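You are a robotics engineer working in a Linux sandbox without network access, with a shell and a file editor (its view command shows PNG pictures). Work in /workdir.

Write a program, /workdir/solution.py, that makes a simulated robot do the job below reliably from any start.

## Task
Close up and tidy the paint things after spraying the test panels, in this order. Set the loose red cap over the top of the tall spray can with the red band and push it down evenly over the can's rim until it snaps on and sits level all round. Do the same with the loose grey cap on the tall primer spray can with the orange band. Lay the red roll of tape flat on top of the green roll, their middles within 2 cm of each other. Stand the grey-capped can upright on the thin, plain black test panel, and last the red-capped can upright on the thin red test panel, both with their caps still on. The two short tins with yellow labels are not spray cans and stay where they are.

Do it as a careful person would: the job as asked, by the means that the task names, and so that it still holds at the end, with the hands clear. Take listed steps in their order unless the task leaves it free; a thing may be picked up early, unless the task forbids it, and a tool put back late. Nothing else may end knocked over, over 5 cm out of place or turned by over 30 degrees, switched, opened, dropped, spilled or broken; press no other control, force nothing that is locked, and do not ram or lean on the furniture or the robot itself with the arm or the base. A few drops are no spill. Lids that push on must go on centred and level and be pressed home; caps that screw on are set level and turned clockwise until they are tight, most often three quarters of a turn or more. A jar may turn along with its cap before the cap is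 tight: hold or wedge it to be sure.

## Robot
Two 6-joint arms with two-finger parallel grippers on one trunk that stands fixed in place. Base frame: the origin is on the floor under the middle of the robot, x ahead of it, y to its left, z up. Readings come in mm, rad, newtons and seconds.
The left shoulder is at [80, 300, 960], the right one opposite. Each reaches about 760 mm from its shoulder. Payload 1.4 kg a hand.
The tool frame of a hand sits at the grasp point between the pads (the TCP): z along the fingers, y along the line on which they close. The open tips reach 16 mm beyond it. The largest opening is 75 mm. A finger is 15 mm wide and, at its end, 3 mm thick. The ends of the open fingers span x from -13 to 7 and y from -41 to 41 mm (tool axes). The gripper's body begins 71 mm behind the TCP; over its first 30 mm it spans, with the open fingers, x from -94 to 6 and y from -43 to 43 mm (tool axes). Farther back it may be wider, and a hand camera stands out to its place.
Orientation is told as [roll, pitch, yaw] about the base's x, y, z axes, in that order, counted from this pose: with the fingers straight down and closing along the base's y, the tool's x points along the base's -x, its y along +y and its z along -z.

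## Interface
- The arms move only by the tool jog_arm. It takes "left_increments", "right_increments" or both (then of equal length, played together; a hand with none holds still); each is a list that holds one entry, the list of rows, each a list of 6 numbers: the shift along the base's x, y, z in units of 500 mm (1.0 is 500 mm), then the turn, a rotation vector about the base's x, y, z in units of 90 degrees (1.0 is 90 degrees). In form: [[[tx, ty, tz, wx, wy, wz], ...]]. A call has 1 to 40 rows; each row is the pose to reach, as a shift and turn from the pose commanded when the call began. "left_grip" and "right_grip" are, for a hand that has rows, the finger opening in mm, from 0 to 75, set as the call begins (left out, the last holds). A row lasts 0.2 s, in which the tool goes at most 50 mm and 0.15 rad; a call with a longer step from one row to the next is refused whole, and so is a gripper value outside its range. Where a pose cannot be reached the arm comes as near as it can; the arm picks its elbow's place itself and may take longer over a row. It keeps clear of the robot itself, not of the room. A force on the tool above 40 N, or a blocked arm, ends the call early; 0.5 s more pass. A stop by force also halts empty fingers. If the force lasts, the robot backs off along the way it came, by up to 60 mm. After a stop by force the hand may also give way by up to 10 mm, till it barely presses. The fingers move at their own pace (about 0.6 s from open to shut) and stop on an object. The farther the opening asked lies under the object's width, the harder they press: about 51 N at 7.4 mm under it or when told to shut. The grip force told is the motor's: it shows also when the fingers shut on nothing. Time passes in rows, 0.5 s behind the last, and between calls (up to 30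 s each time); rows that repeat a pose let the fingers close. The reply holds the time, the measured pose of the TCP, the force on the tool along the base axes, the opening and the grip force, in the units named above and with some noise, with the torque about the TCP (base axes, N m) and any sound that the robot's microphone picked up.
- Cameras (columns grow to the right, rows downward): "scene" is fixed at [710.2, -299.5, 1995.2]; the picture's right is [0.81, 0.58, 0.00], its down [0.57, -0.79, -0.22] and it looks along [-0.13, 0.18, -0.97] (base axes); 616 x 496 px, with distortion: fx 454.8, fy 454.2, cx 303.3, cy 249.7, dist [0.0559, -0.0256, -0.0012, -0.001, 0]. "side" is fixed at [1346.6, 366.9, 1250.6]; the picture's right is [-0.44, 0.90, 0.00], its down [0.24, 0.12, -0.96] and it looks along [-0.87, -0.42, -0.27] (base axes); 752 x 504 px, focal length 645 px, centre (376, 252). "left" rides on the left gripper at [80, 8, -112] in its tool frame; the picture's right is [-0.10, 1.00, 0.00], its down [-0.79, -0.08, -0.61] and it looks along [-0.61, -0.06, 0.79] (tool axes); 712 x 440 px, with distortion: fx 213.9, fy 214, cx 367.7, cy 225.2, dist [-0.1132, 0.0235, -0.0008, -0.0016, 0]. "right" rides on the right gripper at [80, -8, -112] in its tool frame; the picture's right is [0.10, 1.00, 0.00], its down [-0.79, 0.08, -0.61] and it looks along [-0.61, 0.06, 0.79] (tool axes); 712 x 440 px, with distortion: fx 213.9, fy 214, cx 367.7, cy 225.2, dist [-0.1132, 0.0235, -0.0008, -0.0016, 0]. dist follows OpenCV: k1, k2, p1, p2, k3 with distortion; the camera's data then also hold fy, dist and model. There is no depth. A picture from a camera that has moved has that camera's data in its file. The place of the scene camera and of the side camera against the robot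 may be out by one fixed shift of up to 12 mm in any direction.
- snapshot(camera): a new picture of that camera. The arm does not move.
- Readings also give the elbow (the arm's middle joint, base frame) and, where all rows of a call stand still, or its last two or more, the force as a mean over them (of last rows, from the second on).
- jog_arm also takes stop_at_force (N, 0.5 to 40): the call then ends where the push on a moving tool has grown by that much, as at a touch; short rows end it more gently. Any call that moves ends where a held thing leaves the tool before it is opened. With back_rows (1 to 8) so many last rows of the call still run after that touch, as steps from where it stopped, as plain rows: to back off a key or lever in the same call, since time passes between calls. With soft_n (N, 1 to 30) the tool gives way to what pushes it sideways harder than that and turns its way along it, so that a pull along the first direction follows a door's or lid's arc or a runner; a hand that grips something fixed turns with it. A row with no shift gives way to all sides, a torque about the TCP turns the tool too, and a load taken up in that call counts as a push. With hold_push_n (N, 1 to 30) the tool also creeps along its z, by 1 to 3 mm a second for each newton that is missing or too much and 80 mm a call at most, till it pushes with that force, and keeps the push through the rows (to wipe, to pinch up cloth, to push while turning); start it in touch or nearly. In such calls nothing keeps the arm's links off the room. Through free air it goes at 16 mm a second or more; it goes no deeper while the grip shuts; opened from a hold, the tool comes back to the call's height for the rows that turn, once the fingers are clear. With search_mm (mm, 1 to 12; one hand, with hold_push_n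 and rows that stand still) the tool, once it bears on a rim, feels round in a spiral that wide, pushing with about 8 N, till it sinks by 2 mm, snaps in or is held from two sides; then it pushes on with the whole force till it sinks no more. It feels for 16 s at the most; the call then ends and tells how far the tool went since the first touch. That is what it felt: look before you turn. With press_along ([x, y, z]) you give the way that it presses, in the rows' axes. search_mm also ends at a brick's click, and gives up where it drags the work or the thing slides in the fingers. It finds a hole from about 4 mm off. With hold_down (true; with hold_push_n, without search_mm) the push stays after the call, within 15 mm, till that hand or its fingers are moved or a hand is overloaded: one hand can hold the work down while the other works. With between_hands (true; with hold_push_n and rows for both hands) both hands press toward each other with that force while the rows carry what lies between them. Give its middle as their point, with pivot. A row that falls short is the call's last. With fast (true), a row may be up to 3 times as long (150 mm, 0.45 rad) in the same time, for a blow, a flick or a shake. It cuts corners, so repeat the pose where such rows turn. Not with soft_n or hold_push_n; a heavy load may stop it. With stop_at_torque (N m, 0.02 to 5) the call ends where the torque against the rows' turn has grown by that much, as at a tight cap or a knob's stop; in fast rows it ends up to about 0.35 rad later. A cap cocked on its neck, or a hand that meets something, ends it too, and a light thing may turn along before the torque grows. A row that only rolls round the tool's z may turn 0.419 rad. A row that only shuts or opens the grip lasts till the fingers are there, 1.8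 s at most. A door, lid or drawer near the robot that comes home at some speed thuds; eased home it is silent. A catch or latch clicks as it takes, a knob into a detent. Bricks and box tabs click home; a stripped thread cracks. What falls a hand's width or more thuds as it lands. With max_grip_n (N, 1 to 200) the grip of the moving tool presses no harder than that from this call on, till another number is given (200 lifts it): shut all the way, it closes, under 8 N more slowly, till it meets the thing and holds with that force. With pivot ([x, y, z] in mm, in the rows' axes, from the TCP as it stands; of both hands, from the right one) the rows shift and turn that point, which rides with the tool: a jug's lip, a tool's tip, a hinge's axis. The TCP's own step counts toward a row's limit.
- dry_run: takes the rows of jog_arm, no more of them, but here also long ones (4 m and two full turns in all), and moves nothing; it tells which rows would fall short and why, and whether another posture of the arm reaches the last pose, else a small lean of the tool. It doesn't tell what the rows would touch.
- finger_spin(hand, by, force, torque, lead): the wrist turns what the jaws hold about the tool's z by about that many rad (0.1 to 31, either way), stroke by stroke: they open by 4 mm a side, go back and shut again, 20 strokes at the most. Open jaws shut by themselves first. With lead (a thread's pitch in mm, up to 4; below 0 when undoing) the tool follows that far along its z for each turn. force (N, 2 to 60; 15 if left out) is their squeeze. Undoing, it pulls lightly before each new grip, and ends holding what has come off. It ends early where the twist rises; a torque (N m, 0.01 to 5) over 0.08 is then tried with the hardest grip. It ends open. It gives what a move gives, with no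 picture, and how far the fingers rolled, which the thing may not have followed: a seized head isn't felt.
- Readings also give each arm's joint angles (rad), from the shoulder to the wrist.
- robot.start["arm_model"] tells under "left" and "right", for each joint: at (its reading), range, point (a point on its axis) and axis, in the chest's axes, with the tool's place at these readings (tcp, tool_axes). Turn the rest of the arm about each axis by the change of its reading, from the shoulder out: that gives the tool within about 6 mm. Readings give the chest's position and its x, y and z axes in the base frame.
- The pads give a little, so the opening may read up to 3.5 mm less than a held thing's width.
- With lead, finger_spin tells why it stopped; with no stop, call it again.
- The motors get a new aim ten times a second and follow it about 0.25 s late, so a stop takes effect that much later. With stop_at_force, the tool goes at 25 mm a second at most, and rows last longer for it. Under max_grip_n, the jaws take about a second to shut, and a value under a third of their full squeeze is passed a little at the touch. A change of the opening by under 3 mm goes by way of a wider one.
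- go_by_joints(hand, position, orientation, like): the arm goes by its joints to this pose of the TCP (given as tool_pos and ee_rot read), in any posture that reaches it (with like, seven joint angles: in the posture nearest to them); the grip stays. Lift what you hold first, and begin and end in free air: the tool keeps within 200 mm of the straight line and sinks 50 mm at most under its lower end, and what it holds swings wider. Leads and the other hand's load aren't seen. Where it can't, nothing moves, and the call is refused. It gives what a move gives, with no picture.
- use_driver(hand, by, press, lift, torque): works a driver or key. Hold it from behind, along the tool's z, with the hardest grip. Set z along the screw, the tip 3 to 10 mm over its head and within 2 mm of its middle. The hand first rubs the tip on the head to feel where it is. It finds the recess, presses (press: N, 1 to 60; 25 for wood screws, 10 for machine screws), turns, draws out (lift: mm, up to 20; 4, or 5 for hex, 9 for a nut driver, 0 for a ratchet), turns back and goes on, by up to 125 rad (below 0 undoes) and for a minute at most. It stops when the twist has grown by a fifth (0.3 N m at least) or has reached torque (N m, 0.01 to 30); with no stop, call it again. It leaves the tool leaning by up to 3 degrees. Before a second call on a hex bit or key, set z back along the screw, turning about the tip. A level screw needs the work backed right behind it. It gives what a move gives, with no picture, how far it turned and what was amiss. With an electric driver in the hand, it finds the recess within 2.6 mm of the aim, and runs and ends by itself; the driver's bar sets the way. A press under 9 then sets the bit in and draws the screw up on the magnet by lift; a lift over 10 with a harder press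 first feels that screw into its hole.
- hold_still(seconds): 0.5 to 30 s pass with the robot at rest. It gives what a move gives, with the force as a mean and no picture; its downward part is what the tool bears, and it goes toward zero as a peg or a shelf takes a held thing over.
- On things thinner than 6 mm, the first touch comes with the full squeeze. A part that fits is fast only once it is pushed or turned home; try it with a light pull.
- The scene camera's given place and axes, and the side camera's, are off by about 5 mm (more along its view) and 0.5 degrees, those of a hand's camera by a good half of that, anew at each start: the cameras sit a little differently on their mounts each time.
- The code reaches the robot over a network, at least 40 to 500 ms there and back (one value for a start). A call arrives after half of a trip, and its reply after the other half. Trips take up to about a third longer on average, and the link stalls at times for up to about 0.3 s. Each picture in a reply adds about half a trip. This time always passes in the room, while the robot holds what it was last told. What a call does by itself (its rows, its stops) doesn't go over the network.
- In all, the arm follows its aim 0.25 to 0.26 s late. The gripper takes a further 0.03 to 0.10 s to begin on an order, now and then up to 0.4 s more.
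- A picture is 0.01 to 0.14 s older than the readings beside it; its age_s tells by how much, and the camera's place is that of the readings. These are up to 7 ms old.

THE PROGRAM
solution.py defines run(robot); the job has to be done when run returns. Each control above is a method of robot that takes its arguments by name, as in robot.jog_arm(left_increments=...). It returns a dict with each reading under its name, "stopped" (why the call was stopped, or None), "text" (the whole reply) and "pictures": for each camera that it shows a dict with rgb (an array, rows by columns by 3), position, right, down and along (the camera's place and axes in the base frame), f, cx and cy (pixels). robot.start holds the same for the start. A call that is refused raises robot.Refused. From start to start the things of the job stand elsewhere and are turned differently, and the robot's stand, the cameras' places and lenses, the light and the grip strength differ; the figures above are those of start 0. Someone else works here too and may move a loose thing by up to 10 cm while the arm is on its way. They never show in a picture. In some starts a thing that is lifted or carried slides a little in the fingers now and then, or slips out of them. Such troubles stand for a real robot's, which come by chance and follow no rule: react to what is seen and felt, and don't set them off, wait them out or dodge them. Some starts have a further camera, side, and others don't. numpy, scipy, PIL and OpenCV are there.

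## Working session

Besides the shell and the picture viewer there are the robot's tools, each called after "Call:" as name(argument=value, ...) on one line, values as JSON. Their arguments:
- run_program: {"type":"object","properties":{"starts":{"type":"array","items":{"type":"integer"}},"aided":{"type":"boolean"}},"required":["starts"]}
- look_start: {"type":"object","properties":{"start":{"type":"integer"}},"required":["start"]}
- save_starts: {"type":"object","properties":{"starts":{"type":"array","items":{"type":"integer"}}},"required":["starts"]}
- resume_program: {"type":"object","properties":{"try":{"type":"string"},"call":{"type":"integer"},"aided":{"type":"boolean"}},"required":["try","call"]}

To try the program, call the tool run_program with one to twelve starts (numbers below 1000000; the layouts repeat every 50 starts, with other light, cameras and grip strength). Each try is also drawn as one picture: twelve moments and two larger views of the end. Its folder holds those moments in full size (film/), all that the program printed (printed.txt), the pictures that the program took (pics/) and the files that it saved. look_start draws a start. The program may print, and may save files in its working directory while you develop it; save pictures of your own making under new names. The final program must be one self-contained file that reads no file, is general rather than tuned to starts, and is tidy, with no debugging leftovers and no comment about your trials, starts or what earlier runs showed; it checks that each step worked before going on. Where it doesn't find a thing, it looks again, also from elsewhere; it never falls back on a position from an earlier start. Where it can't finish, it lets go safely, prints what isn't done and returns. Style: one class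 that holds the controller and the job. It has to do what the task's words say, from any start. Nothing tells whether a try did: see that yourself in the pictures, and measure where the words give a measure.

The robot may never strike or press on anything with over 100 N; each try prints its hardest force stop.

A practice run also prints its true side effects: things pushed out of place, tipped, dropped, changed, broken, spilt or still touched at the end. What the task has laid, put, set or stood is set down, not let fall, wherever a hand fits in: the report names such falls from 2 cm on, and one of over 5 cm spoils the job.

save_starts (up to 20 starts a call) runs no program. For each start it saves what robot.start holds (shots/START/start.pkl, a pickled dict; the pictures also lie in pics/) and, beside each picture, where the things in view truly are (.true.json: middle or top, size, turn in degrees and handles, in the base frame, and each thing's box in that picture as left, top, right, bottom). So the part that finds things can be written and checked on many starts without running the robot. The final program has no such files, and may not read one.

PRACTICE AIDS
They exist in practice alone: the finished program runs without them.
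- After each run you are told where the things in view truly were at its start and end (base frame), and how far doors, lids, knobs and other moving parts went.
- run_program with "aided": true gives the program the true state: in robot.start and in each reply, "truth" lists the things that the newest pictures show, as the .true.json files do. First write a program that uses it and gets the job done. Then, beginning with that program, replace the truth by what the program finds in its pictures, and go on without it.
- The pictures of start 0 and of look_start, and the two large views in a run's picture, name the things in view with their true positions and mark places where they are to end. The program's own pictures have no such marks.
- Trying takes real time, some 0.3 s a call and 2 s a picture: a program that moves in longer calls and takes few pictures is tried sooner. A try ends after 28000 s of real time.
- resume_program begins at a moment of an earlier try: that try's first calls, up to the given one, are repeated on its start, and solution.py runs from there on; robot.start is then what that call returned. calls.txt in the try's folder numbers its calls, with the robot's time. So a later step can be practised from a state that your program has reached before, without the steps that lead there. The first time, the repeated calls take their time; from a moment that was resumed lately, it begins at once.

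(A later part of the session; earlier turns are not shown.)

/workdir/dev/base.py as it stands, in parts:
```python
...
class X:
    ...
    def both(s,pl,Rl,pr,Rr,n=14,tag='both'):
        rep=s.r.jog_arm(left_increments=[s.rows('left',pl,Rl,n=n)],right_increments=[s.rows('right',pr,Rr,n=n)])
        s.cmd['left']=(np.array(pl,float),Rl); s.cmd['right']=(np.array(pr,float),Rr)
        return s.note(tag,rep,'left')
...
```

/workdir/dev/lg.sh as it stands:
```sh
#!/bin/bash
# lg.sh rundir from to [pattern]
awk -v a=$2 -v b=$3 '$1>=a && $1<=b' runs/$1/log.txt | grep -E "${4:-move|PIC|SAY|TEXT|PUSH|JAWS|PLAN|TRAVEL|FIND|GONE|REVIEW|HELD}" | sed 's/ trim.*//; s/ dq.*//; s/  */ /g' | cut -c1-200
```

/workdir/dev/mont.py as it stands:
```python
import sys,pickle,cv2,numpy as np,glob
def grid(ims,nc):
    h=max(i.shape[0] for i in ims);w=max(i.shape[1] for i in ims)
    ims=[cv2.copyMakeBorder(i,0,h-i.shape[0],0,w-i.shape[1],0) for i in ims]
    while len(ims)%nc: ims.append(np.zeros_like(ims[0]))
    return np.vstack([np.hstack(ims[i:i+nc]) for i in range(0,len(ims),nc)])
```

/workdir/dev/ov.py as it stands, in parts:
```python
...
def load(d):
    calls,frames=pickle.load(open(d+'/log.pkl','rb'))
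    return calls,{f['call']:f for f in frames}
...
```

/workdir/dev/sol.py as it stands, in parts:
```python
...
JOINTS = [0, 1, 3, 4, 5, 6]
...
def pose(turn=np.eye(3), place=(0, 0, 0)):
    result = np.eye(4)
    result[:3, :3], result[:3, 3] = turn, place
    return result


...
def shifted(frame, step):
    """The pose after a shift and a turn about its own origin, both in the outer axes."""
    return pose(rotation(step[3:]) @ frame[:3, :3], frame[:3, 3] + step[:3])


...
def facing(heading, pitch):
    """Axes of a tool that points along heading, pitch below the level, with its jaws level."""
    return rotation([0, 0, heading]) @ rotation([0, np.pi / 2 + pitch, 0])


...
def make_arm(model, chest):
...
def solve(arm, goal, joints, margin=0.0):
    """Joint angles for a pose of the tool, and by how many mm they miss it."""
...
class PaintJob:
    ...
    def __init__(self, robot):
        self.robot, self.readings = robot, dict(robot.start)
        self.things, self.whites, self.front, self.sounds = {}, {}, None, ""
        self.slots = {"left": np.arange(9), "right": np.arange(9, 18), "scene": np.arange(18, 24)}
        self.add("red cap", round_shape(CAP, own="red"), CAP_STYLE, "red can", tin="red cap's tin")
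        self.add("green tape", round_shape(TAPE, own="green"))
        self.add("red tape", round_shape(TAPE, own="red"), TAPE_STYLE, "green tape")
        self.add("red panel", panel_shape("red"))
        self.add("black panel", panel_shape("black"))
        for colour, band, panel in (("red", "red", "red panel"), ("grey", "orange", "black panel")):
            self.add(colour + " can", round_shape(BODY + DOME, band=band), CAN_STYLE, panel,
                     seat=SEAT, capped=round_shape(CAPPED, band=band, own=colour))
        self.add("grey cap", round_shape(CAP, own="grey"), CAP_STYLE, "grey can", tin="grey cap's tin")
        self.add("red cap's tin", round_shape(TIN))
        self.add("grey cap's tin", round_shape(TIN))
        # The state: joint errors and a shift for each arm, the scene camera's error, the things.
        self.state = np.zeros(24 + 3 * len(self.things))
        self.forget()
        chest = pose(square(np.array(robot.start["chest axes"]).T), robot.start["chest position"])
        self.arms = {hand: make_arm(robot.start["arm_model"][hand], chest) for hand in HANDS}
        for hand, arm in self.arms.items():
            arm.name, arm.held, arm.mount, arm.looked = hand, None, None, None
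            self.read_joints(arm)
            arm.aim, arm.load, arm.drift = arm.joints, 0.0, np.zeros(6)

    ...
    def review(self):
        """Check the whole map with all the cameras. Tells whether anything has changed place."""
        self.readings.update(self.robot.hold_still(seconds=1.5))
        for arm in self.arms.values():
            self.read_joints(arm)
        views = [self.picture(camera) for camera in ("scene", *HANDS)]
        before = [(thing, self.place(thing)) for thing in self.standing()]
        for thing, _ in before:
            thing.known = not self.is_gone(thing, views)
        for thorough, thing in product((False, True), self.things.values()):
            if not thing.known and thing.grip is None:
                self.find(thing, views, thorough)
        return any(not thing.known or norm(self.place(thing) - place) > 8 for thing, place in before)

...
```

View /workdir/runs/015_start7/film.png

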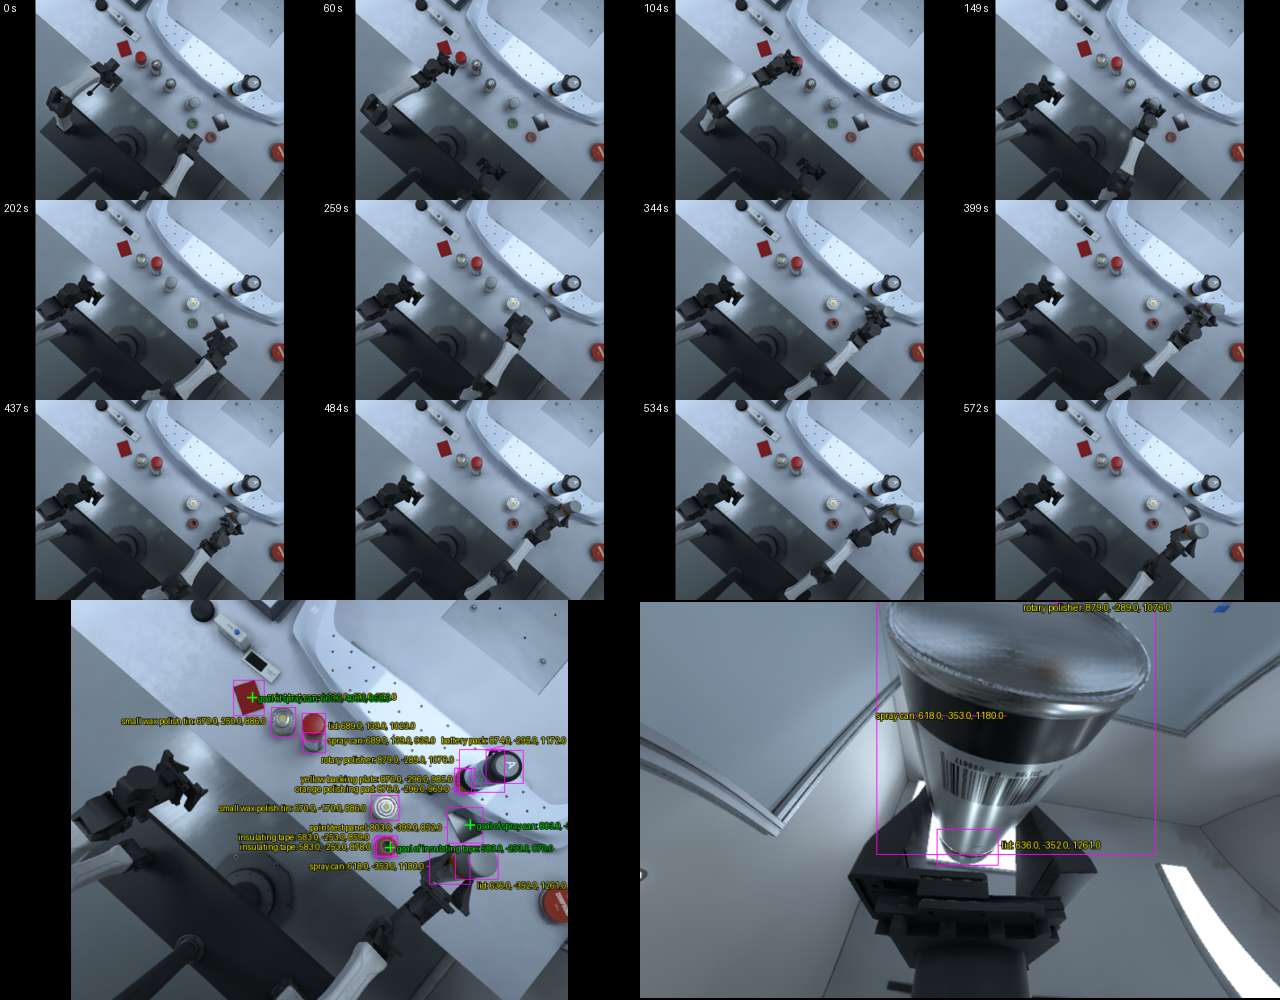

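```bash
cd /workdir; python - <<'E'
import sys; sys.path.insert(0,'dev')
from ov import *
from sol import *
np.set_printoptions(precision=3,suppress=True,linewidth=200)
calls,frames=load('runs/015_start7')
# commanded pose by integration
cmd=None
for n,(k,a,r) in enumerate(calls[:200]):
    if k=='start':
        cmd=pose(Rotation.from_euler('xyz',r['right_ee_rot']).as_matrix()@facing(0,np.pi/2),r['right_tool_pos']); arm=make_arm(r['arm_model']['right'],pose(place=r['chest position'])); q=arm.zero
    if k=='jog_arm' and 'right_increments' in a:
        cmd=shifted(cmd,np.array(a['right_increments'][0][-1])*np.repeat([500,np.pi/2],3)); q,miss=solve(arm,cmd,np.array(r['right_joint angles'])[JOINTS])
        if n>138: print(n,len(a['right_increments'][0]),'cmd',cmd[:3,3].round(),q,'%.1f'%miss,'meas',np.round(r['right_tool_pos']),np.array(r['right_joint angles']),r['right_wrist_force'],r['stopped'] and r['stopped'][:18])
        if r['stopped']: cmd=pose(Rotation.from_euler('xyz',r['right_ee_rot']).as_matrix()@facing(0,np.pi/2),r['right_tool_pos'])
    if k=='hold_still' and n>138: print(n,'hold',np.round(r['right_tool_pos']),np.array(r['right_joint angles']))
print(calls[149][2]['text'])
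E
python dev/ov.py runs/015_start11 a 46 47 49 57 --z 2 --g 1.4 --crop 200,100,540,400; dev/lg.sh 015_start11 36 47 'PIC|grey cap|move'
```

```text
140 6 cmd [ 670.    2. 1026.] [ 0.448  0.753  1.34  -0.471  1.53   0.017] 0.0 meas [660.  -1. 956.] [ 0.45   0.808  0.     1.372 -0.389  1.529  0.021] [-0.6, -0.4, -7.2] None
142 40 cmd [ 714. -393. 1051.] [-0.154  0.649  1.453 -0.517  1.531  0.032] 0.0 meas [ 705. -391. 1002.] [-0.154  0.665  0.     1.492 -0.435  1.529  0.028] [-9.7, 0.8, -4.3] None
143 4 cmd [ 744. -397. 1047.] [-0.153  0.775  1.258 -0.449  1.531  0.032] 0.0 meas [ 735. -395.  997.] [-0.152  0.791  0.     1.293 -0.361  1.531  0.028] [-10.7, 1.7, -3.9] None
146 16 cmd [ 810. -406. 1029.] [-0.151  1.246  0.412 -0.048  1.531  0.018] 0.0 meas [ 800. -406.  975.] [-0.152  1.262  0.     0.429  0.094  1.532  0.021] [-6.7, 0.6, -2.3] None
147 3 cmd [ 813. -403. 1023.] [-0.147  1.248  0.446 -0.095  1.53   0.024] 0.0 meas [ 800. -407.  964.] [-0.152  1.272  0.     0.45   0.07   1.539  0.021] [-11.4, 0.8, -1.3] None
148 3 cmd [ 812. -399. 1046.] [-0.145  1.227  0.429 -0.095  1.516  0.028] 0.0 meas [ 801. -406.  966.] [-0.154  1.269  0.     0.452  0.068  1.531  0.019] [-7.0, 0.4, -3.1] None
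149 3 cmd [ 812. -398. 1051.] [-0.143  1.227  0.419 -0.095  1.516  0.033] 0.0 meas [ 793. -407.  947.] [-0.154  1.269  0.     0.461  0.138  1.536  0.019] [-6.6, 1.2, -1.5] stopped in row 3 (
150 hold [ 793. -407.  947.] [-0.155  1.269  0.     0.459  0.136  1.536  0.019]
154 15 cmd [ 744. -391. 1038.] [-0.146  0.781  1.246 -0.41   1.52   0.01 ] 0.0 meas [ 748. -393.  990.] [-0.148  0.852  0.     1.222 -0.36   1.513  0.016] [10.0, -1.2, -4.7] None
157 14 cmd [ 804. -402. 1026.] [-0.144  1.222  0.413  0.041  1.537  0.009] 0.0 meas [ 798. -401.  995.] [-0.147  1.283  0.     0.314  0.188  1.527  0.012] [-1.9, -1.1, 1.2] None
158 3 cmd [ 810. -403. 1033.] [-0.146  1.229  0.432 -0.053  1.53   0.016] 0.0 meas [ 800. -404.  992.] [-0.15   1.279  0.     0.344  0.145  1.529  0.01 ] [-11.5, 1.7, -2.0] None
159 3 cmd [ 811. -398. 1028.] [-0.143  1.237  0.432 -0.053  1.521  0.023] 0.0 meas [ 790. -404.  950.] [-0.15   1.299  0.     0.367  0.23   1.532  0.01 ] [1.5, 0.4, -2.2] stopped in row 3 (
160 hold [ 790. -404.  950.] [-0.15   1.299  0.     0.367  0.229  1.532  0.01 ]
164 14 cmd [ 748. -391. 1039.] [-0.14   0.797  1.21  -0.387  1.537  0.011] 0.0 meas [ 757. -393. 1010.] [-0.143  0.869  0.     1.155 -0.356  1.531  0.01 ] [4.3, -0.9, -4.7] None
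167 13 cmd [ 807. -400. 1022.] [-0.14   1.202  0.495 -0.051  1.541  0.008] 0.0 meas [ 808. -406. 1040.] [-0.145  1.267  0.     0.323  0.026  1.552 -0.002] [-1.5, -0.3, 2.2] None
168 7 cmd [ 809. -393. 1022.] [-0.137  1.203  0.506 -0.076  1.517  0.024] 0.0 meas [ 810. -405. 1068.] [-0.145  1.271  0.     0.279 -0.012  1.546  0.003] [-4.4, 0.7, 1.7] None
169 8 cmd [ 808. -389. 1012.] [-0.135  1.211  0.501 -0.05   1.506  0.032] 0.0 meas [ 810. -404. 1068.] [-0.143  1.262  0.     0.291 -0.012  1.545  0.005] [-5.8, 0.6, -0.3] None
170 8 cmd [ 809. -386. 1003.] [-0.134  1.222  0.503 -0.05   1.497  0.037] 0.0 meas [ 810. -402. 1065.] [-0.143  1.269  0.     0.281 -0.003  1.543  0.007] [-2.5, 0.9, -1.9] None
172 8 cmd [ 809. -386.  994.] [-0.134  1.215  0.561 -0.107  1.491  0.041] 0.0 meas [ 810. -402. 1071.] [-0.141  1.265  0.     0.278 -0.009  1.543  0.007] [-2.3, 0.8, -2.2] None
173 9 cmd [ 811. -387. 1012.] [-0.136  1.203  0.561 -0.148  1.491  0.046] 0.0 meas [ 810. -401. 1071.] [-0.141  1.271  0.     0.267 -0.005  1.543  0.007] [0.3, -0.4, -2.8] None
174 10 cmd [ 812. -390. 1020.] [-0.14   1.202  0.561 -0.176  1.491  0.05 ] 0.0 meas [ 810. -401. 1072.] [-0.141  1.271  0.     0.269 -0.01   1.543  0.007] [-0.5, -0.9, -3.7] None
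175 9 cmd [ 812. -393. 1028.] [-0.144  1.194  0.562 -0.187  1.491  0.054] 0.0 meas [ 806. -401. 1115.] [-0.141  1.264  0.     0.199 -0.033  1.541  0.007] [0.4, -0.5, -2.4] None
177 11 cmd [ 812. -394. 1017.] [-0.145  1.21   0.559 -0.184  1.491  0.055] 0.0 meas [ 809. -401. 1095.] [-0.141  1.285  0.     0.204 -0.016  1.541  0.007] [-1.8, 0.0, -5.5] None
178 11 cmd [ 813. -395. 1010.] [-0.146  1.215  0.567 -0.189  1.491  0.055] 0.0 meas [ 810. -401. 1092.] [-0.14   1.283  0.     0.22  -0.033  1.543  0.007] [0.9, -0.8, -4.3] None
179 11 cmd [ 812. -396. 1008.] [-0.148  1.217  0.566 -0.181  1.491  0.055] 0.0 meas [ 813. -400. 1072.] [-0.14   1.3    0.     0.227 -0.019  1.543  0.007] [-0.1, 0.1, -5.5] None
180 9 cmd [ 811. -399. 1028.] [-0.151  1.19   0.572 -0.198  1.491  0.055] 0.0 meas [ 805. -399. 1127.] [-0.14   1.262  0.     0.185 -0.042  1.543  0.007] [3.4, -0.7, -0.3] None
182 13 cmd [ 811. -401.  998.] [-0.155  1.224  0.571 -0.171  1.491  0.055] 0.0 meas [ 812. -400. 1086.] [-0.14   1.288  0.     0.227 -0.04   1.543  0.007] [0.7, 0.5, -7.9] None
183 10 cmd [ 809. -403. 1001.] [-0.158  1.211  0.584 -0.172  1.491  0.055] 0.0 meas [ 812. -401. 1029.] [-0.14   1.307  0.     0.283  0.028  1.543  0.007] [3.3, -1.1, -3.8] stopped in row 2 (
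184 hold [ 814. -401. 1046.] [-0.14   1.304  0.     0.278 -0.024  1.543  0.007]
188 18 cmd [ 743. -393. 1032.] [-0.146  0.785  1.293 -0.491  1.528  0.015] 0.0 meas [ 814. -401. 1045.] [-0.14   1.271  0.     0.346 -0.054  1.543  0.007] [10.6, -1.3, -6.1] None
191 19 cmd [ 809. -403. 1047.] [-0.149  1.165  0.575 -0.208  1.519  0.02 ] 0.0 meas [ 813. -401. 1061.] [-0.14   1.258  0.     0.337 -0.066  1.543  0.007] [-2.6, 0.7, -4.7] None
192 9 cmd [ 809. -403. 1047.] [-0.151  1.165  0.576 -0.208  1.511  0.024] 0.0 meas [ 811. -400. 1078.] [-0.14   1.241  0.     0.328 -0.066  1.543  0.007] [-8.0, 1.2, -4.6] None
193 10 cmd [ 809. -404. 1047.] [-0.154  1.165  0.576 -0.208  1.502  0.029] 0.0 meas [ 812. -402. 1076.] [-0.141  1.265  0.     0.297 -0.066  1.541  0.007] [6.8, -1.0, -5.8] None
194 10 cmd [ 809. -403. 1047.] [-0.155  1.165  0.575 -0.208  1.495  0.033] 0.0 meas [ 806. -400. 1117.] [-0.14   1.215  0.     0.305 -0.099  1.543  0.007] [-6.7, 1.1, -2.9] None
196 12 cmd [ 810. -404. 1033.] [-0.158  1.185  0.565 -0.189  1.491  0.038] 0.0 meas [ 807. -400. 1115.] [-0.14   1.234  0.     0.274 -0.084  1.543  0.005] [-0.5, -0.3, -2.9] None
197 12 cmd [ 809. -406. 1013.] [-0.161  1.204  0.568 -0.171  1.491  0.043] 0.0 meas [ 807. -401. 1116.] [-0.141  1.227  0.     0.283 -0.089  1.543  0.007] [-2.7, 0.3, -2.7] None
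198 12 cmd [ 809. -408.  989.] [-0.163  1.227  0.572 -0.149  1.491  0.046] 0.0 meas [ 805. -400. 1128.] [-0.14   1.218  0.     0.278 -0.101  1.543  0.007] [-3.3, 0.9, -2.5] None
199 13 cmd [ 808. -410.  976.] [-0.166  1.24   0.574 -0.134  1.491  0.05 ] 0.0 meas [ 805. -402. 1128.] [-0.143  1.229  0.     0.257 -0.091  1.541  0.007] [0.5, 1.0, -2.1] None
t: 341.6
left_tool_pos: [359.7, 262.4, 1101.7]
left_ee_rot: [0.052, -0.916, -0.171]
left_wrist_force: [0.4, -0.3, 0.4]
left_wrist_torque: [-0.02, 0.04, 0.01]
left_gripper_width: 75.2
left_grip_force: 0.1
left_joint angles: [0.143, -0.468, 0.0, 1.925, 0.764, 1.6, -0.017]
left_elbow: [-37.0, 311.4, 1194.3]
right_tool_pos: [792.8, -407.1, 947.3]
right_ee_rot: [0.096, -1.274, -0.218]
right_wrist_force: [-6.6, 1.2, -1.5]
right_wrist_torque: [-0.02, 0.13, -0.04]
right_gripper_width: 64.9
right_grip_force: 55.8
right_joint angles: [-0.154, 1.269, 0.0, 0.461, 0.138, 1.536, 0.019]
right_elbow: [330.7, -341.2, 1037.5]
right joints allow a turn about the tool's z of: [1.92, -2.094]
chest position: [0.1, 0.1, 960.1]
chest axes: [[1.0, 0.0, 0.0], [0.0, 1.0, 0.0], [0.0, 0.0, 1.0]]
stops so far: 1
stopped in row 3 (right hand): the arm was blocked; the commanded pose is now the measured one
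 36 114 move r 1 [ 529.2 -185.5 1010. ] miss [-0.5 -0.1 -0.3] [-0.2 -0.5 0.1]
 37 114 PIC scene
 37 114 grey cap s ok e0.86 c0.98 s0.6 h0.8 err [7.2 8.8] 
 37 114 grey cap's tin s ok e0.83 c0.50 s0.3 h0.6 err [1.2 6.8] 
 38 114 PIC right tool [ 529.3 -185.5 1009.6] pitch 19.6
 38 114 grey cap r ok e0.79 c0.97 s1.2 h0.6 err [5.7 8.3] 
 38 114 grey cap's tin r ok e0.47 c0.58 s1.7 h0.8 err [0.8 6.5] 
 39 118 move r 1 [ 566.3 -178.4 985. ] miss [-2.2 -0.7 -1.2] [-0.2 0.5 -0.1]
 40 118 PIC right tool [ 564.4 -179.2 983.8] pitch 20.5
 40 118 grey cap r ok e0.85 c0.97 s1.8 h0.6 err [2.5 3.7] 
 40 118 grey cap's tin r ok e0.69 c0.50 s2.1 h1.0 err [0. 5.] 
 41 121 move r 1 [ 594.4 -172.1 962. ] miss [0.1 1.3 0.8] [-0.1 0. -0.2]
 42 121 PIC right tool [ 594.8 -170.6 963.2] pitch 20.0
 42 121 grey cap r ok e0.82 c0.90 s1.5 h0.7 err [-1.1 4.6] 
 42 121 grey cap's tin r ok e0.68 c0.48 s0.7 h1.0 err [-0.1 4.8] 
 43 123 move r 1 [ 592.1 -172.3 962. ] miss [ 1.1 -0.2 -1.7] [0.1 0. 0.1]
 44 123 PIC right tool [ 593.3 -172.6 960. ] pitch 19.9
 44 123 grey cap r ok e0.79 c0.70 s0.6 h0.5 err [-1.6 3.9] 
 44 123 grey cap's tin r ok e0.68 c0.49 s0.8 h1.0 err [-0.1 4.8] 
 45 126 move r 1 [ 618.6 -166. 950. ] miss [-1.8 -0.9 -0.5] [-0.1 0.2 0.1]
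 47 127 PIC right tool [ 617.9 -166.8 951. ] pitch 20.0
 47 127 HELD grey cap e0.65 c0.66 s1.3 h0.9 grip [0.3 0.4 3.1] [-51.9 0.1 -24.3] tilt [-5. -1.] err (array([-0.4, 5.3, 1.7]), 0)
 47 127 grey cap's tin r ok e0.63 c0.47 s1.4 h0.9 err [-0. 4.7] Traceback (most recent call last):
  File "/workdir/dev/ov.py", line 33, in <module>
    ims=[draw(calls,frames,n,a.z,crop,marks=not a.raw,gain=a.g) for n in a.n]
         ~~~~^^^^^^^^^^^^^^^^^^^^^^^^^^^^^^^^^^^^^^^^^^^^^^^^^^
  File "/workdir/dev/ov.py", line 19, in draw
    p=pic(calls,n); v=S.make_view(p); im=cv2.resize(p['rgb'][...,::-1],None,fx=z,fy=z,interpolation=cv2.INTER_CUBIC)
  File "/workdir/dev/ov.py", line 17, in pic
    p=dict(list(calls[n][2]['pictures'].values())[0]); p['rgb']=cv2.imdecode(p['rgb'],1); return p
           ~~~~~~~~~~~~~~~~~~~~~~~~~~~~~~~~~~~~~~^^^
IndexError: list index out of range
```

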